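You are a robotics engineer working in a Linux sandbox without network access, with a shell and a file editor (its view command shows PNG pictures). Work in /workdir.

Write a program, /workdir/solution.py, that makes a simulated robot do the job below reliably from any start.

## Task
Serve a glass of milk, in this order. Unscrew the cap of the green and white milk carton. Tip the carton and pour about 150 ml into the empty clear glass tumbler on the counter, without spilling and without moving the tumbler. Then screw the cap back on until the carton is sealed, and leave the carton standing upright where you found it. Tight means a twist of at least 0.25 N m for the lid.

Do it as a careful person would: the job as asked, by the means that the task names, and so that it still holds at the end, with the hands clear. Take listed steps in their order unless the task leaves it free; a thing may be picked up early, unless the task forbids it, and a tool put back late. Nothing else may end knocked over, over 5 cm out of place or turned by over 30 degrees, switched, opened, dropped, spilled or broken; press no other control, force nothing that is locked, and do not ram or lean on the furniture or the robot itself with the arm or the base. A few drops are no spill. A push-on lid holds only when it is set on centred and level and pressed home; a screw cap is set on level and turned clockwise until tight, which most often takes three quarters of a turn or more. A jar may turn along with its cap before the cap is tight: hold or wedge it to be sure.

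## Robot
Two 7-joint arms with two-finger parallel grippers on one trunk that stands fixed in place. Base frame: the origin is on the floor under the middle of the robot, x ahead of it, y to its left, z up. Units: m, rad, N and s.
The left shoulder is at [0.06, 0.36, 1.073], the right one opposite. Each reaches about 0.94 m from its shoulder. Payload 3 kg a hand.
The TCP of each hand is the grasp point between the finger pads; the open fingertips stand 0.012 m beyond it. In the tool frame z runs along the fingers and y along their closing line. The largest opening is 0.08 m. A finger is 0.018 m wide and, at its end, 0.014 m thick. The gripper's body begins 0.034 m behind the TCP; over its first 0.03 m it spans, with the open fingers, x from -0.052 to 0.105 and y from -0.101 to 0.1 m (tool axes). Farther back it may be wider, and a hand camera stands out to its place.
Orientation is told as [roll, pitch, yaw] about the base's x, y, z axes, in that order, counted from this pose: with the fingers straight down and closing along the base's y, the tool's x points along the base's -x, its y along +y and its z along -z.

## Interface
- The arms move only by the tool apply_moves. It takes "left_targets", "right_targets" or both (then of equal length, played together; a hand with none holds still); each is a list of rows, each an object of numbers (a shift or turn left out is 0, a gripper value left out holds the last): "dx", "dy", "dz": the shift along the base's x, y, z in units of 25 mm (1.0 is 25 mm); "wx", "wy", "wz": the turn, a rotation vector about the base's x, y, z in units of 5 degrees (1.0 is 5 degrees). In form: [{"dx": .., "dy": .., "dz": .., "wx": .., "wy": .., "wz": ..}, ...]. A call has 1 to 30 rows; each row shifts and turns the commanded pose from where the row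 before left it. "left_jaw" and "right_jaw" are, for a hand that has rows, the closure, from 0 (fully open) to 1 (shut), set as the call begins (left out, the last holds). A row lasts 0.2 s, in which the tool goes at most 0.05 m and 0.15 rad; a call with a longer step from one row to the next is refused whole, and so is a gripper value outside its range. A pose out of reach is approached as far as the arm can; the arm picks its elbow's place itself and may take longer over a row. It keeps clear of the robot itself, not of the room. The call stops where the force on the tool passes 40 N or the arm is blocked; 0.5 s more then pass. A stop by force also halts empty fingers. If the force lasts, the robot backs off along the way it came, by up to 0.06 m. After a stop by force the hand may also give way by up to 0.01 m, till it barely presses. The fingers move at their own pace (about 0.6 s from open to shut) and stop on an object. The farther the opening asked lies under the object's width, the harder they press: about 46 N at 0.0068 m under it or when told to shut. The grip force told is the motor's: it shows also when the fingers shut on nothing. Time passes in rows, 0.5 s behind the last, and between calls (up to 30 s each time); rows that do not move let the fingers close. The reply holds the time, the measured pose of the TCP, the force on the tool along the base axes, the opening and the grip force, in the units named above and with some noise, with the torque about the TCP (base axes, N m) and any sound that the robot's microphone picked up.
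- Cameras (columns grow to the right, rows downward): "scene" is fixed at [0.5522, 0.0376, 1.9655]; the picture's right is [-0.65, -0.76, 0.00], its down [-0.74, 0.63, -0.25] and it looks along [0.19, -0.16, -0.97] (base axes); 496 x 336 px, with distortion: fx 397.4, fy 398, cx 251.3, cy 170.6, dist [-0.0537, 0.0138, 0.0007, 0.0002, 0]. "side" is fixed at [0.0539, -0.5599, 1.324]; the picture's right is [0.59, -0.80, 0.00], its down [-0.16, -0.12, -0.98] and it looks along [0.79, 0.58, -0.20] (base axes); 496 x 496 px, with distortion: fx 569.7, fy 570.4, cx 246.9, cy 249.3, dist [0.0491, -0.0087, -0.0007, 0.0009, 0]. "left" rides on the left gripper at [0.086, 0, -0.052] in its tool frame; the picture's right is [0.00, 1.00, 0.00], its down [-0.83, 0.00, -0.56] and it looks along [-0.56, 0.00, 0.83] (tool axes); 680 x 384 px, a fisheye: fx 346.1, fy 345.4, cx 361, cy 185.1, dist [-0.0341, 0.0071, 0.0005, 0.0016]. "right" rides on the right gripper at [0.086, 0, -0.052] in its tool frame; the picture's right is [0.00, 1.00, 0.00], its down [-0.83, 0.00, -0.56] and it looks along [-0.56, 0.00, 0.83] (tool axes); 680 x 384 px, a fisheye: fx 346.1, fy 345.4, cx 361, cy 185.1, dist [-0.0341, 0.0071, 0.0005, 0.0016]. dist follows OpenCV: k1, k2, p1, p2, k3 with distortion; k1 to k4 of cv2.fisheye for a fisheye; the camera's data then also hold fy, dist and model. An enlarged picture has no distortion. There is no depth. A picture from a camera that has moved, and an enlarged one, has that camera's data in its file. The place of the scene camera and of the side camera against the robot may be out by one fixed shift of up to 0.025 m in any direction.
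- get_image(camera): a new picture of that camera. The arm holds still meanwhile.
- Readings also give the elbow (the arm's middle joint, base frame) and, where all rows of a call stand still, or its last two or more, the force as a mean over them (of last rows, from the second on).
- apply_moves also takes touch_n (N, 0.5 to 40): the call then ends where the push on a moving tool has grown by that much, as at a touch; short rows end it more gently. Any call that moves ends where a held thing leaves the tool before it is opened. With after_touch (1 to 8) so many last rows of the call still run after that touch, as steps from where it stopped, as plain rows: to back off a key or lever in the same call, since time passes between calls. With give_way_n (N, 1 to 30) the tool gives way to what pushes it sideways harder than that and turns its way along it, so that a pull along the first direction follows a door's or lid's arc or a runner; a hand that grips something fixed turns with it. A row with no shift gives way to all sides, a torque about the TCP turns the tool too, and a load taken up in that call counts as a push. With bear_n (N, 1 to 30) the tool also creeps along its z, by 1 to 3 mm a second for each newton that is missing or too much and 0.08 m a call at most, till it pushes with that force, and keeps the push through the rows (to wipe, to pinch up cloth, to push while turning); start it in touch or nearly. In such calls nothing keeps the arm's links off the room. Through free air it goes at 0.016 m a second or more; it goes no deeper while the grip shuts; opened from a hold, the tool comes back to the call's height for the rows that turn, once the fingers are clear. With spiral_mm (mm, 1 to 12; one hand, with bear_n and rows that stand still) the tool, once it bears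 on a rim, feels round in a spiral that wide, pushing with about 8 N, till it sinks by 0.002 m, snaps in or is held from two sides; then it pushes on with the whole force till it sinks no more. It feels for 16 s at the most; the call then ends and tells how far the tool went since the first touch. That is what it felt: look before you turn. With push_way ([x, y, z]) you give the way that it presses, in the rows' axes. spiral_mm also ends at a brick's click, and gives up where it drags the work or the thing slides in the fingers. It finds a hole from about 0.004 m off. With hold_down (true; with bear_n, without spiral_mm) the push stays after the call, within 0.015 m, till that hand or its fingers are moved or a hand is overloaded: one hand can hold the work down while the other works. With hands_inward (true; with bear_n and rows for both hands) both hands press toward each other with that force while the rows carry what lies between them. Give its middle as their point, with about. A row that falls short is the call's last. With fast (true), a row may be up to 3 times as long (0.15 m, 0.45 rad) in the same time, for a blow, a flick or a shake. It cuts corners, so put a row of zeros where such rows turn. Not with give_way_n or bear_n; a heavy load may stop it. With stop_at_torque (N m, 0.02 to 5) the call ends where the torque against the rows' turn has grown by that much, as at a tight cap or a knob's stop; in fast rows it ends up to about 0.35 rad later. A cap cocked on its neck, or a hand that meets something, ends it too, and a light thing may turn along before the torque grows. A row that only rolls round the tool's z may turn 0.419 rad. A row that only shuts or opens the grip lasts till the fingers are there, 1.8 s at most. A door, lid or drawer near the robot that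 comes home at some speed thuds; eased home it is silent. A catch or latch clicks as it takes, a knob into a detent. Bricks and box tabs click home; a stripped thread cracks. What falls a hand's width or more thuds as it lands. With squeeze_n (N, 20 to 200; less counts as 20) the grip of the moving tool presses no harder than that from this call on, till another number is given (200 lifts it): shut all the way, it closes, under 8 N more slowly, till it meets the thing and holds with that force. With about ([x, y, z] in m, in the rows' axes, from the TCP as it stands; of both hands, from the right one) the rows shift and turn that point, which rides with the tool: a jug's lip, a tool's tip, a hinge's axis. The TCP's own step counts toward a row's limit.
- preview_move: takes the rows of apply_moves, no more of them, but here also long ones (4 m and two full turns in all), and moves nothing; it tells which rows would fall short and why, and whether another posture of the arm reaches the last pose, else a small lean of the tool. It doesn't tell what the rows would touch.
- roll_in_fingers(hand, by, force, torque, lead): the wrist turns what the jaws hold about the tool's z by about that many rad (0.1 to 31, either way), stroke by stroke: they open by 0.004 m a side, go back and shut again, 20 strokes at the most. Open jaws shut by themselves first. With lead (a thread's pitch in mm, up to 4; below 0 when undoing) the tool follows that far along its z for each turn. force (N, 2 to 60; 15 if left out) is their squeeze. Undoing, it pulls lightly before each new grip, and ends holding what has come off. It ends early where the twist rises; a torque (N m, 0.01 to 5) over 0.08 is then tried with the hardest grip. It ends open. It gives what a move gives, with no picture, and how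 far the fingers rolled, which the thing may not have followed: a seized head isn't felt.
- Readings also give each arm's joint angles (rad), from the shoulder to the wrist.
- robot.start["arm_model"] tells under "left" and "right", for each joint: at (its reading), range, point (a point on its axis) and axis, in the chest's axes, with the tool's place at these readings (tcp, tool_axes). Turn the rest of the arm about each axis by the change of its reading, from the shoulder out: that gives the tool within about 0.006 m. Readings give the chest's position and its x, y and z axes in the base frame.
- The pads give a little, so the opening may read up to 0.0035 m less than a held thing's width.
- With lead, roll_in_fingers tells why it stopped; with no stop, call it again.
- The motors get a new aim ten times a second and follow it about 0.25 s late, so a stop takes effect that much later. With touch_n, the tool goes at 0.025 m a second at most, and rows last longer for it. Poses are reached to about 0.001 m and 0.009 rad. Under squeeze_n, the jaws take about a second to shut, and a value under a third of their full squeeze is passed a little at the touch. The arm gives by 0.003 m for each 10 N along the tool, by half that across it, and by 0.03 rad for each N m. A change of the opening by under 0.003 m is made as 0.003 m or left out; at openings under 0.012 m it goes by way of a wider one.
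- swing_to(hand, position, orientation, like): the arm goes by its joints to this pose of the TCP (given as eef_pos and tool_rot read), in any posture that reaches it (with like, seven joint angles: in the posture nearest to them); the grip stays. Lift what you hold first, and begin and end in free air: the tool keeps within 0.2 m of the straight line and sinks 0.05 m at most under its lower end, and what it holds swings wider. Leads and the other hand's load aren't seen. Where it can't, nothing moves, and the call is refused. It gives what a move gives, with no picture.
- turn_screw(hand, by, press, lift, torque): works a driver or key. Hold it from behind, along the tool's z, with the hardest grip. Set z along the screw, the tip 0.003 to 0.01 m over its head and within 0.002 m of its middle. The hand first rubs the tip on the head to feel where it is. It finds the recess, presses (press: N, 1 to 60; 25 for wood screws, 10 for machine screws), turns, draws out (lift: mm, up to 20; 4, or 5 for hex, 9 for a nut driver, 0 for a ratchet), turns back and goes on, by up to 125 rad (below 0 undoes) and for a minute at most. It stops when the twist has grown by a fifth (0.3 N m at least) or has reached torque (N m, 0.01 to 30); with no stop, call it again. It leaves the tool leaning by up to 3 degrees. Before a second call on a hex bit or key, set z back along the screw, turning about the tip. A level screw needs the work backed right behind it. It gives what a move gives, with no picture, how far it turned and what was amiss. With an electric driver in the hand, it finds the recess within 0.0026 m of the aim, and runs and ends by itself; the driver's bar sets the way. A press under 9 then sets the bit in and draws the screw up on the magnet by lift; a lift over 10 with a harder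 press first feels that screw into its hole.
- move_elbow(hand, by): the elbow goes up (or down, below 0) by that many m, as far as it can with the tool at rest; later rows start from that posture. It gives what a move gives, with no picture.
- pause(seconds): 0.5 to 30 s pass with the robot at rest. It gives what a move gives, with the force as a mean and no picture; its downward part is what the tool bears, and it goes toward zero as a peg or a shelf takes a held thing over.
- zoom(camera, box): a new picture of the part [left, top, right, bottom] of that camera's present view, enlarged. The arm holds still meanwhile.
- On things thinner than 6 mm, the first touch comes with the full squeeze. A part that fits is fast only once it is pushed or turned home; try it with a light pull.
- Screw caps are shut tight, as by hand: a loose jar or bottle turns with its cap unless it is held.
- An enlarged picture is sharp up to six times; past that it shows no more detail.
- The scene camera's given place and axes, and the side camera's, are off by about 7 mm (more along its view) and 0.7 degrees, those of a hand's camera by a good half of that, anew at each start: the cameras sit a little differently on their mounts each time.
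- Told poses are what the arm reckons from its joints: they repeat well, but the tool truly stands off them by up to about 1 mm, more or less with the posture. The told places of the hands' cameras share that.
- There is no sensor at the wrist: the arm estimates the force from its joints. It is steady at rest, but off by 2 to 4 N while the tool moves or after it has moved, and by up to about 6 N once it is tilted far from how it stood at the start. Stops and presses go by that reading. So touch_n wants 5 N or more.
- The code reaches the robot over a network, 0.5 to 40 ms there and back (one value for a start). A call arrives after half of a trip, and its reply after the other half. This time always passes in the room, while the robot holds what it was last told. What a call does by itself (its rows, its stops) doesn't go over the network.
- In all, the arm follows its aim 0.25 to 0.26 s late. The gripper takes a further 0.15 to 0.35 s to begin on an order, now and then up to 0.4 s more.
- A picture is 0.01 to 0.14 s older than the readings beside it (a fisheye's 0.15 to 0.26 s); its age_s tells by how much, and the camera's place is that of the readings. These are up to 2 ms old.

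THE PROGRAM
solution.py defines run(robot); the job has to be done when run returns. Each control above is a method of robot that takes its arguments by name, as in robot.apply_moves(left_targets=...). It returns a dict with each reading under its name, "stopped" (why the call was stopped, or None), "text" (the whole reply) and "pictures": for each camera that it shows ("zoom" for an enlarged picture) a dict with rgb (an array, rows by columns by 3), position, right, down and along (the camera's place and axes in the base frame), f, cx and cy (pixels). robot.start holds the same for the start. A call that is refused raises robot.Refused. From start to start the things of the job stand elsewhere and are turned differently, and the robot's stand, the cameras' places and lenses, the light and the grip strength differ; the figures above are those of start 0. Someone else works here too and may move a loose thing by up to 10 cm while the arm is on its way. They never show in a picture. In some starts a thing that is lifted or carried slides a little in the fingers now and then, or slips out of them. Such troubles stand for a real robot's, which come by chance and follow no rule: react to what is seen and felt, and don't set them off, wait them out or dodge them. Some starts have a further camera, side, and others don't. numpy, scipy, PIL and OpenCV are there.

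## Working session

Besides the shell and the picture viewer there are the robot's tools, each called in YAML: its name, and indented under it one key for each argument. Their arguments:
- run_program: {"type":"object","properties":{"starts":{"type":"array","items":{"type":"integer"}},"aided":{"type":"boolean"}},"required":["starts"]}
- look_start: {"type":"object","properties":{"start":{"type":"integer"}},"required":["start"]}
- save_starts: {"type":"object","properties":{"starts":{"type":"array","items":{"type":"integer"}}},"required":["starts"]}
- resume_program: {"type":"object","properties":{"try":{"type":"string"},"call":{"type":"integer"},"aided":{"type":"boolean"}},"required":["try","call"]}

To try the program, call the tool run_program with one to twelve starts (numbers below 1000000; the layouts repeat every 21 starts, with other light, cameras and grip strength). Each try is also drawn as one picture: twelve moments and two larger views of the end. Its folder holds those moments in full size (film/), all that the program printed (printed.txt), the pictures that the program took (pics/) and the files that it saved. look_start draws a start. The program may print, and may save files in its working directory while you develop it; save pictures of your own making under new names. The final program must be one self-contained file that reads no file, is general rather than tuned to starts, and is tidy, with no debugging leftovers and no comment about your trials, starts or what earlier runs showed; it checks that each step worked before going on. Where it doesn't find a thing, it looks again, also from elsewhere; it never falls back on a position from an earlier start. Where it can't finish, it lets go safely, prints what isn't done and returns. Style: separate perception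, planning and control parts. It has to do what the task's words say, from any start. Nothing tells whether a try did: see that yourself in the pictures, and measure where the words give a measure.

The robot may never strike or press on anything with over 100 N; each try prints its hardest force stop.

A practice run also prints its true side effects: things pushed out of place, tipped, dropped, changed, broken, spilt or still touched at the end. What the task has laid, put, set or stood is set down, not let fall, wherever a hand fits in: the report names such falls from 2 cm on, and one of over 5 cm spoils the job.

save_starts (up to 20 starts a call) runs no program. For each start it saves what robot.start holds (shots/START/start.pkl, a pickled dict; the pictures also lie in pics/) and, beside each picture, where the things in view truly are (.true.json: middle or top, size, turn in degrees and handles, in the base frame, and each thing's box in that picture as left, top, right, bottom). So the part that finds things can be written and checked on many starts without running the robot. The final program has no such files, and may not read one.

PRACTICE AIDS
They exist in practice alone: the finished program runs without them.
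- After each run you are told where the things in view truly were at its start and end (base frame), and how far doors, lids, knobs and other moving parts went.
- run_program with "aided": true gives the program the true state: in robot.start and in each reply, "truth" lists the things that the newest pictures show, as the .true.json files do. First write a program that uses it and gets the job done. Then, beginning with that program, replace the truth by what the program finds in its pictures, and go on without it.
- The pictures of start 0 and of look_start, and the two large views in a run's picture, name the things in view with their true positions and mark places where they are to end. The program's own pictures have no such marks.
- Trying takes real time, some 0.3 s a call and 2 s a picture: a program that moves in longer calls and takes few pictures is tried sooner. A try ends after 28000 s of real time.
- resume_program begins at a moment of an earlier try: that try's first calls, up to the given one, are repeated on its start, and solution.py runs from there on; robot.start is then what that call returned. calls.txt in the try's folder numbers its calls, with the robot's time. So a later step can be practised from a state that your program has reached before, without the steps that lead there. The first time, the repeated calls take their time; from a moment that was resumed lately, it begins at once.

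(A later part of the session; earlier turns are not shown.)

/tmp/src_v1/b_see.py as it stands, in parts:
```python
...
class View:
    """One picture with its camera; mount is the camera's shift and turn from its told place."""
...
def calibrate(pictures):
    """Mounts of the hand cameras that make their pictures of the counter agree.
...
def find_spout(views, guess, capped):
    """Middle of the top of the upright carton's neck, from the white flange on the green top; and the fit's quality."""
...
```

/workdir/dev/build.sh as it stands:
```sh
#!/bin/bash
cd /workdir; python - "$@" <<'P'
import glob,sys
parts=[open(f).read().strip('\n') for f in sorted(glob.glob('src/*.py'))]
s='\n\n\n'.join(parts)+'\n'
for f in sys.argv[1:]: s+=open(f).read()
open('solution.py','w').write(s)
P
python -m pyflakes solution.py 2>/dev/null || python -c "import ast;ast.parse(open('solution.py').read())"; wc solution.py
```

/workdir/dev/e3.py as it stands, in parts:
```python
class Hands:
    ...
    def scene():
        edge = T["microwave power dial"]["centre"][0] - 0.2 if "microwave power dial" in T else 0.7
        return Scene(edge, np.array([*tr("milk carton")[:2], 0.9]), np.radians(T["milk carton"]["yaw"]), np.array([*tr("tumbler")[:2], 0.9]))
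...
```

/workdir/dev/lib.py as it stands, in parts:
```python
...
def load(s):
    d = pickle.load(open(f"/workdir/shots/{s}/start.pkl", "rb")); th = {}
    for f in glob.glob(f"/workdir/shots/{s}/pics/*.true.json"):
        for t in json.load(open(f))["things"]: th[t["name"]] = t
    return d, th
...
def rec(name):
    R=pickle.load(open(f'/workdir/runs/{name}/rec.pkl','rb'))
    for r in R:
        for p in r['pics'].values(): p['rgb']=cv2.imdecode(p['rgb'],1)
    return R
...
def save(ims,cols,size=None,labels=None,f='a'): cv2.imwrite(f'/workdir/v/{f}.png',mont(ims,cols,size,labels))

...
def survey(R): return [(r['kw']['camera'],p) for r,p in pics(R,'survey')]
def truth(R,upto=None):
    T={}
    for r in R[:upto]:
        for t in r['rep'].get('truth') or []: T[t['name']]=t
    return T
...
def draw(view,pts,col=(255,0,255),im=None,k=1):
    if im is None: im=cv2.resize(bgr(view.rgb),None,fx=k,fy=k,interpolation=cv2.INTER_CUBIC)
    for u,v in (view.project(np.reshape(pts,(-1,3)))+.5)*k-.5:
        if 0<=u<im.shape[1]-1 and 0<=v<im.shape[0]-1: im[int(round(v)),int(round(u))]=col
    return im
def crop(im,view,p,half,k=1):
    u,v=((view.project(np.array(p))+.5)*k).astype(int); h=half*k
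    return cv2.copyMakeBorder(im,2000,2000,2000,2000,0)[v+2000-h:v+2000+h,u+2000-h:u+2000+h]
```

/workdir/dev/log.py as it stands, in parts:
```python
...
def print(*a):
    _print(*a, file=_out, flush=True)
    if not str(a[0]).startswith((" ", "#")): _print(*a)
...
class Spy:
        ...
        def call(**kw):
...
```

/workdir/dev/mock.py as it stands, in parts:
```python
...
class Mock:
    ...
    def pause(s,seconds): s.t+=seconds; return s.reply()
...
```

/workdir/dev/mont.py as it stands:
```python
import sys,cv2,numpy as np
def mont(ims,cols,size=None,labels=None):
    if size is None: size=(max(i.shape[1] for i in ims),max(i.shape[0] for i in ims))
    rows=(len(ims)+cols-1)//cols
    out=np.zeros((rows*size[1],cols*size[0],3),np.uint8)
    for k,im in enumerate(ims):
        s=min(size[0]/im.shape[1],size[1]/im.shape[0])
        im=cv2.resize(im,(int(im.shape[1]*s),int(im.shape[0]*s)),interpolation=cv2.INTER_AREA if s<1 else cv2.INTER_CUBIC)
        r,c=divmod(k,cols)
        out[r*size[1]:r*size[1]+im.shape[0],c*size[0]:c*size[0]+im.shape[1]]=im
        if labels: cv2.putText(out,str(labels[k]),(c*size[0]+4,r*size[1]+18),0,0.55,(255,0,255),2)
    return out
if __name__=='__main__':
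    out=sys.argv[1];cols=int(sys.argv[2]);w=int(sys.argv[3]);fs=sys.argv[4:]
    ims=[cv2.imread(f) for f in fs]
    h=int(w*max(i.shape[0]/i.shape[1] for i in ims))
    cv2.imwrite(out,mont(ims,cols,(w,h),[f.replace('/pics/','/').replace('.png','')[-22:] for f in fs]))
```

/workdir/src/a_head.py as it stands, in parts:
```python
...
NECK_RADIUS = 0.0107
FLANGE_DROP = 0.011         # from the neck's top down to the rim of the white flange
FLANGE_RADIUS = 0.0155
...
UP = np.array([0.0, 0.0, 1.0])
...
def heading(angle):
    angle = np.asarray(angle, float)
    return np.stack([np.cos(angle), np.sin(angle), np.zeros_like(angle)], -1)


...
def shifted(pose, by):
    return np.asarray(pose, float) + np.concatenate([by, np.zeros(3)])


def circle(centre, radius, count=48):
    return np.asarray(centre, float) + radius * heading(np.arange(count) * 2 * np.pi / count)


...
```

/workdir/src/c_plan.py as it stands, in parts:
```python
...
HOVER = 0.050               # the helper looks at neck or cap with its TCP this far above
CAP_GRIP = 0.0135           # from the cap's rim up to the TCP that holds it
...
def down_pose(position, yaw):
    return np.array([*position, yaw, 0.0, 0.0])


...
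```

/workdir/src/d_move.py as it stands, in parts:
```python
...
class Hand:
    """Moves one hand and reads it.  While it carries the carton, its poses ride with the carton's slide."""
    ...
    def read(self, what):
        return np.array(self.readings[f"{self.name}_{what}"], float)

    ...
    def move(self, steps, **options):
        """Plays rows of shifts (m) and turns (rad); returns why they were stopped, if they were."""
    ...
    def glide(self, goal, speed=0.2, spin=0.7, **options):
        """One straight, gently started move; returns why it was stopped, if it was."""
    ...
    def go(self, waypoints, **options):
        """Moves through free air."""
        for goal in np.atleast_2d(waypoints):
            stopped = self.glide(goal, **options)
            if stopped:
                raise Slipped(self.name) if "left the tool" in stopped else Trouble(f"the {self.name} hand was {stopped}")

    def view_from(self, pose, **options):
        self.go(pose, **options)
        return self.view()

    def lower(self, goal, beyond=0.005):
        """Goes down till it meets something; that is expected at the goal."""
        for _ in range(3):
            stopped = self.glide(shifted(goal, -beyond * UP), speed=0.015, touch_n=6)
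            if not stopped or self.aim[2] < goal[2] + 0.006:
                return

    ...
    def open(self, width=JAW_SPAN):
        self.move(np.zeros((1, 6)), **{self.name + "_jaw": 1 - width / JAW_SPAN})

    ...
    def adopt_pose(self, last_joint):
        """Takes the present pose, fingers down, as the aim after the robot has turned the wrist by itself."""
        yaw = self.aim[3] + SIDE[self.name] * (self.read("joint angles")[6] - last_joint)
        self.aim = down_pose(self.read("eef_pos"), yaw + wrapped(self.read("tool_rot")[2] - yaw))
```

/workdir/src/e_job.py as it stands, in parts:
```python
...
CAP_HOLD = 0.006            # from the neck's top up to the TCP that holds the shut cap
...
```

```bash
cd /workdir/dev; export OMP_NUM_THREADS=1; cat > t37.py <<'E'
from lib import *
n=sys.argv[1]; a,b=map(int,sys.argv[2:4])
R=pickle.load(open(f'/workdir/runs/{n}/rec.pkl','rb'))
h=[r['kw']['hand'] for r in R if r['name']=='roll_in_fingers'][0]
for r in R:
    p=r['rep']; T={t['name']:t for t in p.get('truth') or []}; c=T.get('lid')
    if a<=r['n']<=b and h+'_width' in p:
        print(' ',r['n'],r['name'],r['tag'].split('/')[-1],round(p['clock'],1),c and (c['centre'],c['yaw'],c['tilt']),round(np.degrees(p[h+'_tool_rot'][2])),p[h+'_width'],p[h+'_finger_force'],np.array(p[h+'_eef_pos'])*1000,p[h+'_contact_force'])
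E
python t37.py 013_start23 150 160; python t37.py 013_start23 187 196; python t37.py 013_start26 154 164;  grep -E "find_spout|sight_neck \[" ../runs/013_start2[2367]/log.txt | cut -c8-200
```

```text
  150 apply_moves fetch_cap 207.5 ([0.75, -0.359, 0.905], -160.0, 0) 45 0.0449 0.1 [ 580.  -329.8 1202.9] [-2.8, -0.4, 1.8]
  151 apply_moves fetch_cap 209.9 ([0.75, -0.359, 0.905], -160.0, 0) 45 0.0449 0.1 [ 601.  -330.   933.6] [0.3, -2.9, 1.6]
  152 apply_moves fetch_cap 211.6 ([0.75, -0.359, 0.905], -160.0, 0) 45 0.0449 0.1 [ 750.5 -358.4  933.1] [-1.8, -0.9, 1.2]
  154 apply_moves fetch_cap 212.4 ([0.75, -0.359, 0.905], -160.0, 0) 45 0.0449 0.1 [ 750.4 -358.9  933.2] [-1.8, -1.1, 1.1]
  155 apply_moves fetch_cap 213.9 ([0.75, -0.359, 0.905], -160.0, 0) 45 0.0449 0.1 [ 750.9 -358.9  914.1] [-1.8, 0.1, 1.1]
  156 apply_moves fetch_cap 215.7 ([0.75, -0.36, 0.906], -160.0, 0) 45 0.0259 44.2 [ 750.7 -358.9  914. ] [-3.2, -0.7, -0.7]
  157 apply_moves fetch_cap 216.8 ([0.752, -0.362, 0.905], -160.0, 0) 45 0.0449 0.0 [ 750.7 -359.   913.8] [-2.7, -1.3, -1.1]
  158 apply_moves fetch_cap 220.2 ([0.752, -0.362, 0.905], -160.0, 0) -45 0.0449 0.0 [ 750.5 -358.9  914.4] [-1.5, 0.6, 0.9]
  159 apply_moves fetch_cap 221.8 ([0.753, -0.361, 0.906], -160.0, 0) -45 0.0262 43.9 [ 750.6 -359.1  914.1] [-0.8, 1.7, 1.2]
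  160 apply_moves fetch_cap 223.1 ([0.753, -0.361, 0.925], -160.0, 0) -45 0.0262 44.0 [ 750.7 -358.8  932.9] [-1.1, 0.3, -0.7]
  187 apply_moves fetch_cap 270.9 ([0.753, -0.358, 0.905], -70.0, 0) 45 0.0451 0.1 [ 600.5 -329.6  933.3] [-2.2, 0.5, 0.6]
  188 apply_moves fetch_cap 272.7 ([0.753, -0.358, 0.905], -70.0, 0) 45 0.0451 0.1 [ 754.8 -356.5  933.8] [-2.7, -0.4, -1.0]
  190 apply_moves fetch_cap 273.5 ([0.753, -0.358, 0.905], -70.0, 0) 45 0.0451 0.2 [ 754.6 -356.6  933.8] [-2.1, -1.1, -0.8]
  191 apply_moves fetch_cap 275.0 ([0.753, -0.358, 0.905], -70.0, 0) 45 0.0451 0.0 [ 753.4 -356.8  913.6] [-1.3, -1.3, 0.8]
  192 apply_moves fetch_cap 276.6 ([0.753, -0.358, 0.906], -70.0, 0) 45 0.0263 44.2 [ 753.5 -356.8  913.5] [-1.3, -1.4, 0.8]
  193 apply_moves fetch_cap 277.5 ([0.753, -0.358, 0.905], -70.0, 0) 45 0.0454 0.0 [ 753.6 -356.8  913.3] [-1.3, -1.3, 0.8]
  194 apply_moves fetch_cap 280.8 ([0.753, -0.358, 0.905], -70.0, 0) -45 0.0454 0.0 [ 753.7 -356.4  913.8] [-1.7, -1.1, -0.7]
  195 apply_moves fetch_cap 282.4 ([0.754, -0.357, 0.906], -70.0, 0) -45 0.0258 43.9 [ 753.8 -357.   913.6] [-2.2, -0.9, -1.3]
  196 apply_moves fetch_cap 283.8 ([0.755, -0.357, 0.925], -70.0, 1) -45 0.0258 43.9 [ 754.9 -356.6  933.2] [-1.3, 0.0, -1.9]
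  154 apply_moves fetch_cap 208.4 ([0.745, 0.316, 0.905], 68.0, 0) -45 0.045 0.0 [ 580.5  329.6 1203.5] [0.6, 0.0, 0.2]
  155 apply_moves fetch_cap 210.8 ([0.745, 0.316, 0.905], 68.0, 0) -45 0.045 0.0 [599.3 329.9 933.5] [1.1, 0.2, -0.6]
  156 apply_moves fetch_cap 212.5 ([0.745, 0.316, 0.905], 68.0, 0) -45 0.045 0.2 [745.6 316.3 932.7] [1.2, 1.2, -0.7]
  158 apply_moves fetch_cap 213.2 ([0.745, 0.316, 0.905], 68.0, 0) -45 0.045 0.0 [745.5 316.3 933.2] [1.1, 0.8, -0.8]
  159 apply_moves fetch_cap 214.8 ([0.745, 0.316, 0.905], 68.0, 0) -45 0.045 0.0 [746.  315.4 913.1] [-0.1, 0.6, -0.5]
  160 apply_moves fetch_cap 216.4 ([0.745, 0.316, 0.906], 68.0, 0) -45 0.0264 49.8 [746.3 315.5 913. ] [-0.3, 0.9, -0.5]
  161 apply_moves fetch_cap 217.5 ([0.745, 0.316, 0.905], 68.0, 0) -45 0.0453 0.1 [746.3 315.5 912.9] [-0.2, 0.9, -0.5]
  162 apply_moves fetch_cap 220.8 ([0.745, 0.316, 0.905], 68.0, 0) 45 0.0453 0.1 [744.8 316.8 913. ] [0.7, 0.7, -1.5]
  163 apply_moves fetch_cap 222.4 ([0.745, 0.317, 0.906], 68.0, 0) 45 0.026 49.4 [745.  316.8 913.1] [0.8, 0.0, -1.6]
  164 apply_moves fetch_cap 223.9 ([0.745, 0.315, 0.926], 68.0, 0) 45 0.026 49.6 [744.7 314.9 933.7] [1.0, -1.0, -1.0]
/013_start22/log.txt:   [49 86.6] find_spout [-1.2  0.1  0.4] q=0.66 
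/013_start22/log.txt:   [51 92.2] find_spout [2.5 0.9 0.3] q=0.56 
/013_start22/log.txt:   [55 99.1] find_spout [-0.5  0.1  0.5] q=0.70 
/013_start22/log.txt:   [57 104.6] find_spout [-0.6  2.   0.4] q=0.67 
/013_start22/log.txt:  [58 104.6] sight_neck [ 0.5842 -0.0603  1.153 ] carton-true err [ 1.2  0.7 -0. ] lid [0.583, -0.061, 1.15] y-105.0 t0 milk carton [0.583, -0.061, 1.036] y-105.0 t0 (0.9s)
/013_start22/log.txt:   [166 242.0] find_spout [-0.9 -0.9  0.3] q=0.63 
/013_start22/log.txt:   [168 247.6] find_spout [-0.1  0.9  0.9] q=0.75 
/013_start22/log.txt:  [169 247.6] sight_neck [ 0.5843 -0.0613  1.153 ] carton-true err [ 2.3 -0.3 -0. ] lid [0.584, -0.062, 1.194] y47.0 t0 milk carton [0.582, -0.061, 1.036] y-106.0 t1 (0.6s)
/013_start23/log.txt:   [48 81.4] find_spout [0.9 0.2 0.2] q=0.48 
/013_start23/log.txt:   [50 87.0] find_spout [ 1.6 -1.3  0.3] q=0.55 
/013_start23/log.txt:  [51 87.0] sight_neck [ 0.5861 -0.0192  1.153 ] carton-true err [ 1.1 -0.2 -0. ] lid [0.585, -0.019, 1.15] y15.0 t0 milk carton [0.585, -0.019, 1.036] y15.0 t0 (0.5s)
/013_start23/log.txt:   [166 233.5] find_spout [-0.3  0.2  0.4] q=0.60 
/013_start23/log.txt:   [168 239.1] find_spout [ 1.2 -0.6  0.7] q=0.67 
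/013_start23/log.txt:  [169 239.1] sight_neck [ 0.5853 -0.0189  1.153 ] carton-true err [0.3 0.1 1. ] lid [0.583, -0.017, 1.195] y38.0 t0 milk carton [0.585, -0.019, 1.035] y15.0 t0 (0.5s)
/013_start23/log.txt:   [202 294.3] find_spout [-1.3  1.1 -0. ] q=0.65 
/013_start23/log.txt:   [204 299.9] find_spout [ 3.4 -1.5 -0.2] q=0.78 
/013_start23/log.txt:  [205 299.9] sight_neck [ 0.5858 -0.0189  1.153 ] carton-true err [0.8 0.1 3. ] lid [0.585, -0.018, 1.195] y126.0 t0 milk carton [0.585, -0.019, 1.033] y15.0 t0 (0.7s)
/013_start26/log.txt:   [48 85.8] find_spout [ 1.1 -0.9  0.3] q=0.65 
/013_start26/log.txt:   [50 91.4] find_spout [ 0.6 -0.2  0.4] q=0.61 
/013_start26/log.txt:  [51 91.4] sight_neck [ 0.5856 -0.062   1.153 ] carton-true err [-0.4 -1.  -0. ] lid [0.586, -0.061, 1.151] y-107.0 t0 milk carton [0.586, -0.061, 1.036] y-107.0 t0 (0.5s)
/013_start26/log.txt:   [170 235.5] find_spout [-0.5 -1.9  0.1] q=0.57 
/013_start26/log.txt:   [172 241.2] find_spout [-2.1 -1.7  1.2] q=0.87 
/013_start26/log.txt:  [173 241.2] sight_neck [ 0.5835 -0.0633  1.153 ] carton-true err [-1.5 -2.3 -0. ] lid [0.586, -0.062, 1.194] y47.0 t0 milk carton [0.585, -0.061, 1.036] y-107.0 t0 (0.6s)
/013_start26/log.txt:   [206 297.4] find_spout [ 2.6 -0.8 -0.2] q=0.42 
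/013_start26/log.txt:   [208 302.9] find_spout [-1.1 -1.7  0.1] q=0.86 
/013_start26/log.txt:  [209 302.9] sight_neck [ 0.5855 -0.0627  1.153 ] carton-true err [ 0.5 -1.7  2. ] lid [0.584, -0.062, 1.194] y-28.0 t0 milk carton [0.585, -0.061, 1.034] y-107.0 t0 (0.6s
/013_start27/log.txt:   [48 87.0] find_spout [-2.   1.8  0.4] q=0.77 
/013_start27/log.txt:   [50 92.5] find_spout [-0.8 -1.1  0.4] q=0.81 
/013_start27/log.txt:  [51 92.5] sight_neck [ 0.5835 -0.0189  1.153 ] carton-true err [ 1.5  0.1 -0. ] lid [0.583, -0.019, 1.151] y-171.0 t0 milk carton [0.582, -0.019, 1.036] y-171.0 t0 (0.6s)
/013_start27/log.txt:   [180 249.9] find_spout [-0.8  1.8  0.3] q=0.74 
/013_start27/log.txt:   [182 255.5] find_spout [-0.9 -1.2 -0. ] q=0.82 
/013_start27/log.txt:  [183 255.5] sight_neck [ 0.5841 -0.019   1.153 ] carton-true err [ 2.1  0.  -0. ] lid [0.584, -0.02, 1.194] y-142.0 t0 milk carton [0.582, -0.019, 1.036] y-171.0 t1 (1.1s
```

```bash
cd /workdir/runs; grep -l spiral */calls.txt */log.txt 2>/dev/null; grep -h -i spiral */log.txt */printed.txt 2>/dev/null | cut -c1-260 | head -20; cd ../dev; cat > t38.py <<'E'
from lib import *
n=sys.argv[1]; R=rec(n)
mounts,views,spots=calibrate(survey(R)[:11][1:] if survey(R)[0][0]=='scene' else survey(R)[:10])
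E
grep -h "size" ../shots/0/pics/*scene.true.json | head; python - <<'E'
import json,glob
for t in json.load(open(glob.glob('/workdir/shots/0/pics/*scene.true.json')[0]))['things']: print(t)
E
```

```text
009_start14/log.txt
spiral t=185.9 B [0.5866 0.0599 1.1584] -130.3 [0.2 6.3 5.2] [-0.08 -0.24  0.  ] 0.026 | A [0.5781 0.0571 1.0593] [ -2.3  -3.3 -11.2] [ 0.41  0.07 -0.32] ([0.586, 0.06, 1.152], -52.0, 2, [0.582, 0.059, 1.034], 2)
spiral t=207.6 B [0.5884 0.0632 1.1591] -130.7 [-1.  -0.2 -4.5] [-0.12 -0.03 -0.05] 0.026 | A [0.5804 0.0591 1.0601] [ 0.   3.7 -3.1] [-0.2   0.21 -0.35] ([0.588, 0.063, 1.152], -52.0, 2, [0.584, 0.061, 1.035], 2)
spiral t=239.1 B [0.58   0.0721 1.161 ] -130.9 [-4.6 -1.7  4.3] [-0.07 -0.17 -0.14] 0.026 | A [0.5816 0.0601 1.0575] [  2.5   3.5 -11.7] [-0.23  0.55 -0.31] ([0.58, 0.072, 1.154], -53.0, 2, [0.585, 0.062, 1.032], 4)
spiral t=271.2 B [0.5796 0.059  1.1596] -129.8 [-0.2 -2.4  4.2] [-0.01 -0.07 -0.03] 0.026 | A [0.5807 0.0601 1.0561] [ -1.2   4.1 -11.6] [-0.4   0.26 -0.17] ([0.579, 0.059, 1.153], -52.0, 2, [0.584, 0.061, 1.031], 4)
{"time_s": 0.0, "things": [{"name": "milk carton", "centre": [0.795, 0.083, 1.016], "size": [0.069, 0.069, 0.233], "yaw": -10.0, "tilt": 0, "foot_top_z": [0.9, 1.133], "box": [145, 186, 200, 237]}, {"name": "tumbler", "centre": [0.811, -0.273, 0.946], "size": [0.08, 0.078, 0.092], "yaw": 152.0, "tilt": 0, "foot_top_z": [0.9, 0.992], "box": [264, 109, 294, 146]}, {"name": "lid", "centre": [0.795, 0.083, 1.131], "size": [0.027, 0.027, 0.011], "yaw": -10.0, "tilt": 0, "foot_top_z": [1.125, 1.136], "box": [158, 199, 171, 212]}]}
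{'name': 'milk carton', 'centre': [0.795, 0.083, 1.016], 'size': [0.069, 0.069, 0.233], 'yaw': -10.0, 'tilt': 0, 'foot_top_z': [0.9, 1.133], 'box': [145, 186, 200, 237]}
{'name': 'tumbler', 'centre': [0.811, -0.273, 0.946], 'size': [0.08, 0.078, 0.092], 'yaw': 152.0, 'tilt': 0, 'foot_top_z': [0.9, 0.992], 'box': [264, 109, 294, 146]}
{'name': 'lid', 'centre': [0.795, 0.083, 1.131], 'size': [0.027, 0.027, 0.011], 'yaw': -10.0, 'tilt': 0, 'foot_top_z': [1.125, 1.136], 'box': [158, 199, 171, 212]}
```

```bash
cd /workdir/dev; export OMP_NUM_THREADS=1; cat > t38.py <<'E'
from lib import *
import pickle
out={}
for n in ['013_start22','013_start23','013_start26','013_start27','012_start2','012_start5','012_start9','012_start12']:
    R=rec(n)
    S=[(c,p) for c,p in [(r['kw']['camera'],next(iter(r['pics'].values()))) for r in R if r['name']=='get_image' and r['tag'].endswith('survey')] if c!='scene'][:10]
    mounts,views,spots=calibrate(S)
    h=[r['kw']['hand'] for r in R if r['name']=='roll_in_fingers'][0]
    L=[]
    for r in R:
        if r['name']=='get_image' and r['tag'].endswith('sight_neck') and r['kw']['camera']==h:
            T=truth(R,r['n']+1)
            L.append((r['n'],r['tag'],r['pics'][h],mounts[h],T['milk carton'],T['lid']))
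    out[n]=L
pickle.dump(out,open('necks.pkl','wb'))
E
python t38.py; cat > t39.py <<'E'
from lib import *
D=pickle.load(open('necks.pkl','rb')); ims=[];lab=[]
for n in sys.argv[1:]:
  for k,tag,p,m,c,l in D[n]:
    if 'close' not in tag: continue
    v=View(p,m); g=np.array(c['centre'])+[0,0,.117]
    f,q=find_spout([v],g,False)
    im=draw(v,np.vstack([circle(f-FLANGE_DROP*UP,FLANGE_RADIUS,60),circle(f,NECK_RADIUS,40)]),k=4)
    ims.append(crop(im,v,g-.005*UP,55,4)); lab.append(f"{n[-2:]} {k} {((f-g)*1000).round(1)} {q:.2f}")
save(ims,4,None,lab)
E
python t39.py 013_start26 013_start23
```

```text
(no output)
```

View /workdir/v/a.png

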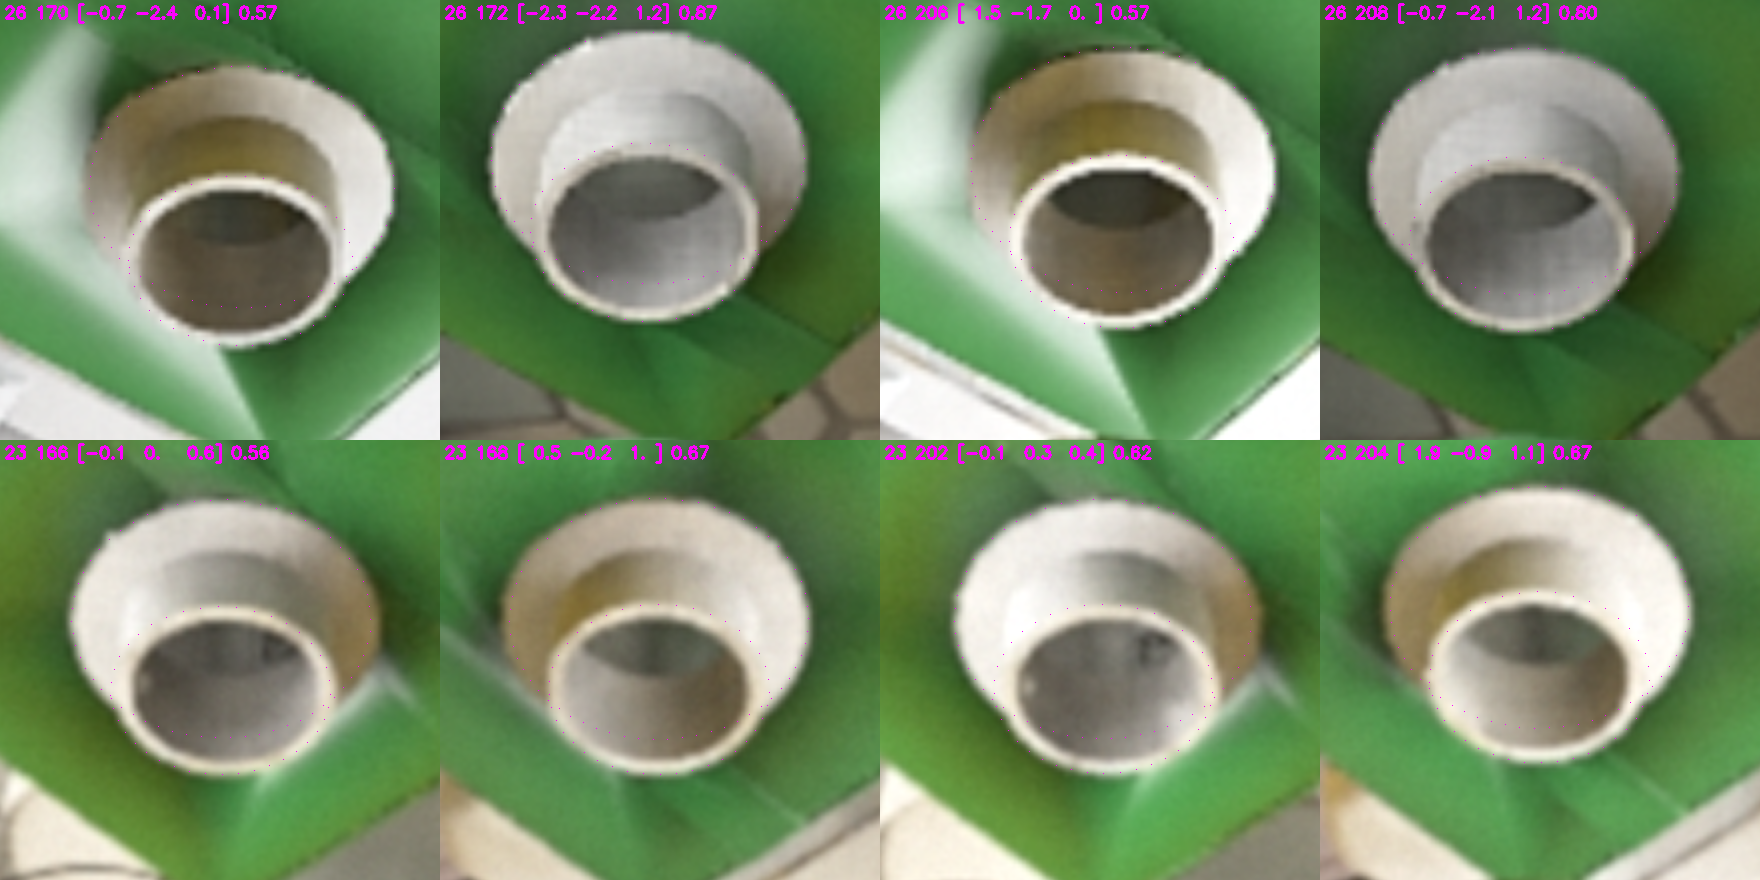

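```bash
cd /workdir/dev; export OMP_NUM_THREADS=1; python - <<'E'
import pickle
D=pickle.load(open('necks.pkl','rb'))
print(D['013_start26'][0][3].round(5).tolist())
E
grep -m1 " plan " ../runs/013_start26/log.txt; sed -n 168,175p ../runs/013_start26/calls.txt | cut -c1-150
cat > seat.py <<'E'


def run(robot):
    np.set_printoptions(precision=1, suppress=True)
    rd = dict(robot.pause(seconds=0.5))
    h = Hand(robot, "left", rd); h.mount = np.array(MOUNT)
    high = rd["left_tool_rot"][2]; low = high - np.pi
    h.aim = down_pose(h.read("eef_pos"), high)
    guess = np.array([0.5835, -0.0633, 1.153])
    def T(n):
        for t in rd.get("truth") or []:
            if t["name"] == n: return t
    def sight():
        s = [find_spout([h.view_from(down_pose(guess + HOVER * UP, y))], guess, False)[0] for y in (low, high)]
        return np.append(((s[0] + s[1]) / 2)[:2], T("milk carton")["centre"][2] + 0.117)
    def wobble(n, step, r, turns):
        a = np.linspace(0, 2 * np.pi * turns, n + 1); rr = r * np.sin(np.linspace(0, np.pi, n + 1)) ** 0.5
        xy = np.diff(rr[:, None] * heading(a), axis=0)
        return np.hstack([xy, np.tile([0, 0, step], (n, 1))])
    def trial(neck, kind):
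        yaw = high if kind == "A" else high - 0.14 * 16
        h.go(down_pose(neck + (CAP_GRIP + 0.005) * UP, yaw), speed=0.04)
        h.lower(down_pose(neck + (CAP_HOLD + 0.002) * UP, yaw), beyond=0.002)
        j = h.read("joint angles")[6]; z = []
        note = lambda: z.append((h.read("eef_pos")[2] - neck[2]) * 1000)
        h.move(np.zeros((3, 6)), bear_n=6); note()
        if kind == "B": h.move(wobble(16, 0.14, 0.002, 2), bear_n=6); note()
        if kind == "C": h.move(wobble(16, 0.14, 0.0, 2), bear_n=6); note()
        st = h.move([[0, 0, 0, 0, 0, -0.14]] * 10, bear_n=6, stop_at_torque=0.35); note()
        seated = h.read("eef_pos")[2]
        h.move([[0, 0, 0.002, 0, 0, 0]] * 5); note()
        holds = h.read("eef_pos")[2] < seated + 0.006
        if holds:
            h.move([[0, 0, -0.0019, 0, 0, 0]] * 4)
            h.move([[0, 0, 0.0001, 0, 0, 0.14]] * 13)
        h.adopt_pose(j)
        st2 = h.glide(shifted(h.aim, 0.02 * UP), speed=0.02, touch_n=12)
        c = T("milk carton")
        return holds, np.array(z), st, st2, c["centre"], c["tilt"], h.read("width")
    for r, a in ((0, 0), (0.0015, 0.5), (0.0015, 3.6), (0.0025, 2.0), (0.0025, 5.2), (0.0035, 0.9)):
        neck = sight(); print("neck", neck * 1000, "offset", r, a)
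        for kind in "ACB":
            res = trial(neck + r * heading(a), kind); print("  ", kind, *res)
            if res[3]: return
E
python - <<'E'
import pickle
D=pickle.load(open('necks.pkl','rb'))
s=open('seat.py').read().replace('MOUNT',str(D['013_start26'][0][3].round(5).tolist()))
open('seat.py','w').write(s)
E
./build.sh dev/seat.py
```

```text
[0.0035, 0.00052, 0.00291, -0.00038, -0.00766, 0.00606]
   [25 48.4] plan right cost 1.04 neck 0.093 yaw -17 work [ 0.58   -0.06    1.06   -0.3003] cap_yaw -0.68 (1.2s)
168 231.4 s get_image
169 235.5 s apply_moves
170 235.5 s get_image
171 241.2 s apply_moves
172 241.2 s get_image
173 241.2 s get_image
174 243.2 s apply_moves
175 245.1 s apply_moves
 1613  9631 80872 solution.py
```

resume_program:
  try: "013_start26"
  call: 173
  aided: true

```text
start 26: the program ran to its end; ended at 582 s after 157 calls; force stops 0; side effects: milk carton is still touched; picture: runs/014_start26/film.png
truly, at the start (base frame, m): milk carton middle [0.809, 0.068, 1.016], turned -107.0 degrees; tumbler middle [0.779, -0.157, 0.946], turned 60.0 degrees; lid middle [0.809, 0.068, 1.131], turned -107.0 degrees
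truly, at the end (base frame, m): milk carton middle [0.582, -0.066, 0.994], turned -107.0 degrees; tumbler middle [0.779, -0.157, 0.946], turned 60.0 degrees; lid middle [0.577, -0.067, 1.109], turned 81.0 degrees; microwave door middle [0.928, -0.174, 1.041], turned to 0.0 degrees (shut 0.0, open 100.0)
truly, parts that move: microwave door turns from 0 (shut) to 100 (open) degrees: 0 at the start, 0 to 0 on the way, 0 at the end; microwave power dial turns from 0 (shut) to 180 (open) degrees: 180 at the start, 180 to 180 on the way, 180 at the end; microwave timer dial turns from 0 (shut) to 300 (open) degrees: 0 at the start, 0 to 0 on the way, 0 at the end; microwave turntable turns from 0 (shut) to 90 (open) degrees: 0 at the start, 0 to 0 on the way, 0 at the end
neck [ 584.5  -62.9 1153. ] offset 0 0
   A True [8.  5.7 8.8] None None [0.585, -0.061, 1.034] 0 0.0257
   C True [ 6.3  5.1 -2.9  1.5] None None [0.587, -0.064, 1.033] 11 0.0
   B False [11.2 10.8 11.2 17.8] None None [0.586, -0.064, 1.03] 9 0.0
neck [ 578.2  -63.1 1147. ] offset 0.0015 0.5
   A False [13.2 13.1 19.5] None None [0.586, -0.064, 1.026] 9 0.0
   C False [10.  10.9 11.  17.3] None None [0.586, -0.065, 1.024] 9 0.0
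   B False [ 9.   9.   9.1 15.6] None None [0.586, -0.065, 1.022] 9 0.0
neck [ 588.2  -67.9 1139. ] offset 0.0015 3.6
   A False [11.5 11.5 18. ] None None [0.585, -0.065, 1.017] 8 0.0
   C False [ 9.   9.1  9.  15.3] None None [0.585, -0.065, 1.014] 8 0.0
   B False [ 8.3  8.6  8.8 15.4] None None [0.586, -0.065, 1.014] 8 0.0
neck [ 590.3  -67.6 1131. ] offset 0.0025 2.0
   A False [12.4 12.5 18.7] None None [0.585, -0.066, 1.01] 7 0.0
   C False [10.9 10.1  8.8 15.8] None None [0.584, -0.065, 1.006] 5 0.0
   B True [ 9.1  8.7  9.1 14.8] None None [0.584, -0.066, 1.006] 5 0.0
neck [ 593.7  -68.5 1123. ] offset 0.0025 5.2
   A False [13.1 12.5 19.3] None None [0.584, -0.066, 1.002] 4 0.0
   C False [10.4 10.5 10.1 17.2] None None [0.583, -0.066, 1.0] 4 0.0
   B False [10.2 10.3  9.9 16.7] None None [0.583, -0.066, 1.0] 3 0.0
neck [ 596.   -68.2 1117. ] offset 0.0035 0.9
   A False [11.7 11.6 17.9] None None [0.582, -0.066, 0.996] 3 0.0
   C False [ 9.8  9.7  9.6 15.8] None None [0.582, -0.066, 0.994] 2 0.0
   B False [ 9.3  9.3  9.3 15.6] None None [0.582, -0.066, 0.994] 2 0.0
```

```bash
cd /workdir/runs/014_start26; sed -n 172,205p calls.txt | cut -c1-200; ls pics | head -30; ls film
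```

```text
172 241.2 s get_image
173 241.2 s get_image
174 242.3 s pause
175 247.8 s apply_moves
176 247.8 s get_image
177 253.4 s apply_moves
178 253.4 s get_image
179 255.4 s apply_moves
180 257.0 s apply_moves
181 258.1 s apply_moves
182 261.5 s apply_moves
183 263.0 s apply_moves
184 264.4 s apply_moves
185 267.5 s apply_moves
186 269.6 s apply_moves
187 274.5 s apply_moves
188 276.4 s apply_moves
189 277.5 s apply_moves
190 281.2 s apply_moves
191 284.6 s apply_moves
192 286.1 s apply_moves
193 287.4 s apply_moves
194 290.5 s apply_moves
195 292.6 s apply_moves
196 297.1 s apply_moves
197 299.1 s apply_moves
198 300.2 s apply_moves
199 303.9 s apply_moves
200 306.4 s apply_moves
201 307.9 s apply_moves
202 310.0 s apply_moves
203 313.5 s apply_moves
204 313.5 s get_image
205 319.1 s apply_moves
198_right.json
198_right.png
201_left.json
201_left.png
204_left.json
204_left.png
233_left.json
233_left.png
236_left.json
236_left.png
261_left.json
261_left.png
263_left.json
263_left.png
290_left.json
290_left.png
292_left.json
292_left.png
319_left.json
319_left.png
321_left.json
321_left.png
346_left.json
346_left.png
348_left.json
348_left.png
00_0s.png
01_34s.png
02_59s.png
03_81s.png
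04_141s.png
05_176s.png
06_208s.png
07_267s.png
08_336s.png
09_421s.png
10_493s.png
11_582s.png
```

View /workdir/runs/014_start26/film.png

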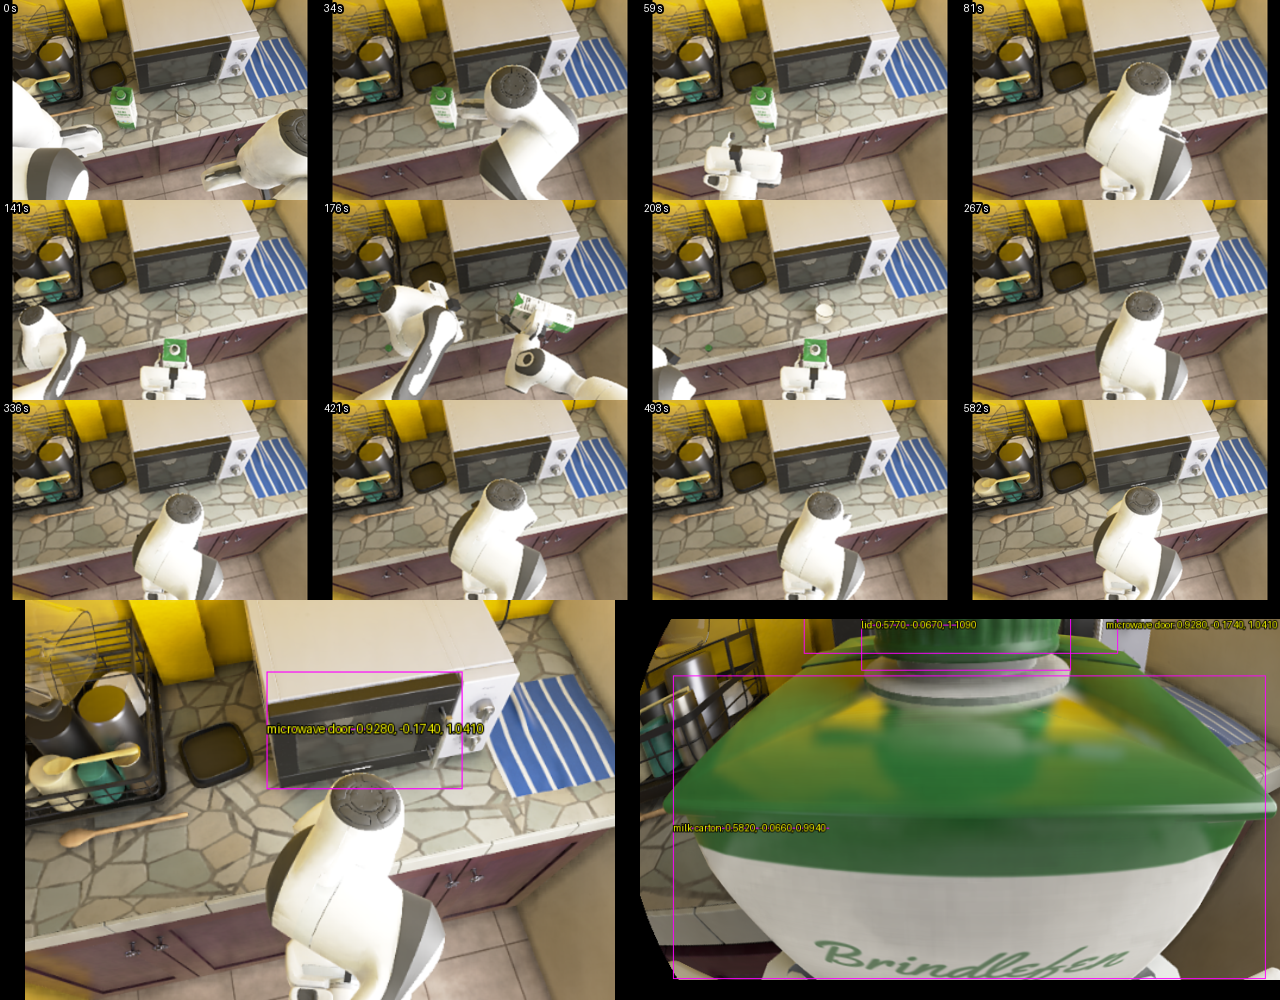

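```bash
cd /workdir/dev; python - <<'E'
s=open('seat.py').read()
s=s.replace('''    guess = np.array''','''    call = h.call
    def spy(control, **k):
        r = call(control, **k); c, l = T("milk carton"), T("lid")
        print("     ", f"{rd['clock']:.1f}", h.read("eef_pos") * 1000, round(np.degrees(h.read("tool_rot")[2])), h.read("contact_force"), rd["left_moment"], rd["left_width"], "| A", rd["right_contact_force"], rd["right_moment"], "|", c["centre"], c["tilt"], l["centre"], l["yaw"], l["tilt"], {a: b for a, b in k.items() if "targ" not in a}, r and r[:60])
        return r
    h.call = spy
    guess = np.array''')
s=s.replace('((0, 0), (0.0015, 0.5), (0.0015, 3.6), (0.0025, 2.0), (0.0025, 5.2), (0.0035, 0.9))','((0, 0),)').replace('if res[3]: return','if res[3] or res[-1] < 0.02: return')
open('seat.py','w').write(s)
E
./build.sh dev/seat.py
```

```text
 1619  9681 81316 solution.py
```

resume_program:
  try: "013_start26"
  call: 173
  aided: true

```text
start 26: the program ran to its end; ended at 289 s after 20 calls; force stops 0; side effects: milk carton is still touched; picture: runs/015_start26/film.png
truly, at the start (base frame, m): milk carton middle [0.809, 0.068, 1.016], turned -107.0 degrees; tumbler middle [0.779, -0.157, 0.946], turned 60.0 degrees; lid middle [0.809, 0.068, 1.131], turned -107.0 degrees
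truly, at the end (base frame, m): milk carton middle [0.581, -0.058, 1.031], turned -106.0 degrees; tumbler middle [0.779, -0.157, 0.946], turned 60.0 degrees; lid middle [0.607, -0.064, 1.145], turned -53.0 degrees; microwave door middle [0.928, -0.174, 1.041], turned to 0.0 degrees (shut 0.0, open 100.0)
truly, parts that move: microwave door turns from 0 (shut) to 100 (open) degrees: 0 at the start, 0 to 0 on the way, 0 at the end
0.584, -0.062, 1.152] -33.0 0 {'bear_n': 6, 'stop_at_torque': 0.35} None
      263.0 [ 584.2  -61.8 1164.4] -59 [ 1.3  2.  -5.2] [0.2, -0.25, 0.0] 0.0257 | A [-2.3, -0.5, -1.1] [-0.09, -0.26, -0.05] | [0.585, -0.061, 1.039] 1 [0.584, -0.062, 1.156] -33.0 0 {} None
      264.3 [ 584.1  -62.1 1160.8] -59 [1.7 2.2 1.5] [0.28, -0.19, 0.04] 0.0257 | A [-2.3, -0.7, -6.0] [0.08, -0.14, 0.08] | [0.585, -0.062, 1.036] 0 [0.584, -0.062, 1.152] -33.0 0 {} None
      267.4 [ 583.8  -62.2 1161.9] 45 [0.5 1.  2.3] [0.19, -0.03, 0.06] 0.0257 | A [-0.9, -0.1, -9.2] [-0.03, -0.15, 0.2] | [0.585, -0.061, 1.036] 1 [0.584, -0.062, 1.153] 71.0 0 {} None
      269.6 [ 583.8  -62.8 1180.4] 45 [ 0.1  0.6 -0.8] [0.03, 0.1, 0.1] 0.0257 | A [-0.3, 0.6, -6.2] [-0.06, -0.16, 0.06] | [0.585, -0.061, 1.036] 0 [0.584, -0.063, 1.172] 71.0 0 {'touch_n': 12} None
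   A True [ 8.4  7.8 11.4] None None [0.585, -0.061, 1.036] 0 0.0257
      274.5 [ 583.9  -62.6 1172.4] -107 [0.1 0.3 0.5] [0.0, 0.05, -0.07] 0.0257 | A [-1.0, 0.6, -6.1] [-0.16, -0.14, 0.12] | [0.585, -0.061, 1.036] 0 [0.584, -0.063, 1.164] -81.0 0 {} None
      276.4 [ 583.7  -62.9 1164.9] -108 [0.9 1.1 1.5] [0.03, 0.09, 0.12] 0.0257 | A [-1.0, 0.1, -8.3] [-0.08, -0.33, 0.17] | [0.585, -0.061, 1.034] 0 [0.584, -0.063, 1.156] -81.0 1 {'touch_n': 6} stopped in row 7 (left hand): the force on the tool changed 
      277.5 [ 583.4  -62.9 1163.5] -108 [0.4 0.8 4.7] [0.05, -0.05, 0.12] 0.0257 | A [-0.8, -0.6, -11.8] [-0.16, -0.29, 0.25] | [0.585, -0.061, 1.033] 0 [0.583, -0.063, 1.155] -81.0 1 {'bear_n': 6} None
      281.5 [ 579.   -67.8 1156.7] 20 [-1.3 -1.2  0.1] [0.09, -0.07, 0.0] 0.0 | A [0.2, 1.0, -8.4] [-0.01, -0.27, 0.26] | [0.583, -0.059, 1.031] 9 [0.6, -0.061, 1.147] -91.0 9 {'bear_n': 6} stopped in row 16 (left hand): the held thing left the tool;
      285.2 [ 579.1  -65.9 1147.8] -61 [-3.5  3.9  4.6] [-0.19, 0.16, 0.09] 0.0 | A [2.4, -3.2, -12.9] [0.08, 0.0, 0.35] | [0.583, -0.06, 1.028] 13 [0.608, -0.067, 1.143] -61.0 12 {'bear_n': 6, 'stop_at_torque': 0.35} None
      286.7 [ 578.8  -67.4 1154.7] -60 [-0.3 -0.4 -0.5] [-0.07, 0.1, -0.02] 0.0 | A [0.7, 1.7, -6.3] [-0.06, -0.11, 0.26] | [0.581, -0.058, 1.031] 13 [0.608, -0.064, 1.147] -58.0 16 {} None
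      288.8 [ 579.3  -66.9 1174.8] -60 [ 0.7  0.1 -1.4] [-0.01, 0.09, 0.09] 0.0 | A [-1.8, 0.9, -6.2] [-0.06, -0.24, 0.18] | [0.581, -0.058, 1.031] 13 [0.607, -0.064, 1.145] -53.0 13 {'touch_n': 12} None
   C False [10.5  3.7 -5.2  1.7] None None [0.581, -0.058, 1.031] 13 0.0
```

```bash
cd /workdir/dev; python - <<'E'
s=open('seat.py').read()
s=s.replace('''if kind == "C": h.move(wobble(16, 0.14, 0.0, 2), bear_n=6); note()''','''if kind == "C":
            for _ in range(8): h.move(wobble(2, 0.14, 0.0, 2), bear_n=6)
            note()''')
s=s.replace('for kind in "ACB"','for kind in "CAC"').replace('rd["left_moment"], ','').replace('rd["right_moment"], ','').replace('{a: b for a, b in k.items() if "targ" not in a}, ','')
s=s.replace('print(','say(').replace('def run(robot):','def run(robot):\n    out = open("log.txt", "w"); say = lambda *a: print(*a, file=out, flush=True)')
open('seat.py','w').write(s)
E
./build.sh dev/seat.py
```

```text
 1622  9682 81344 solution.py
```

resume_program:
  try: "013_start26"
  call: 173
  aided: true

```text
start 26: the program ran to its end; ended at 315 s after 43 calls; force stops 0; side effects: milk carton is still touched; milk carton/cap is still touched; picture: runs/016_start26/film.png
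truly, at the start (base frame, m): milk carton middle [0.809, 0.068, 1.016], turned -107.0 degrees; tumbler middle [0.779, -0.157, 0.946], turned 60.0 degrees; lid middle [0.809, 0.068, 1.131], turned -107.0 degrees
truly, at the end (base frame, m): milk carton middle [0.585, -0.062, 1.033], turned -107.0 degrees; tumbler middle [0.779, -0.157, 0.946], turned 60.0 degrees; lid middle [0.58, -0.066, 1.168], turned -166.0 degrees; microwave door middle [0.928, -0.174, 1.041], turned to 0.0 degrees (shut 0.0, open 100.0)
truly, parts that move: microwave door turns from 0 (shut) to 100 (open) degrees: 0 at the start, 0 to 0 on the way, 0 at the end
```

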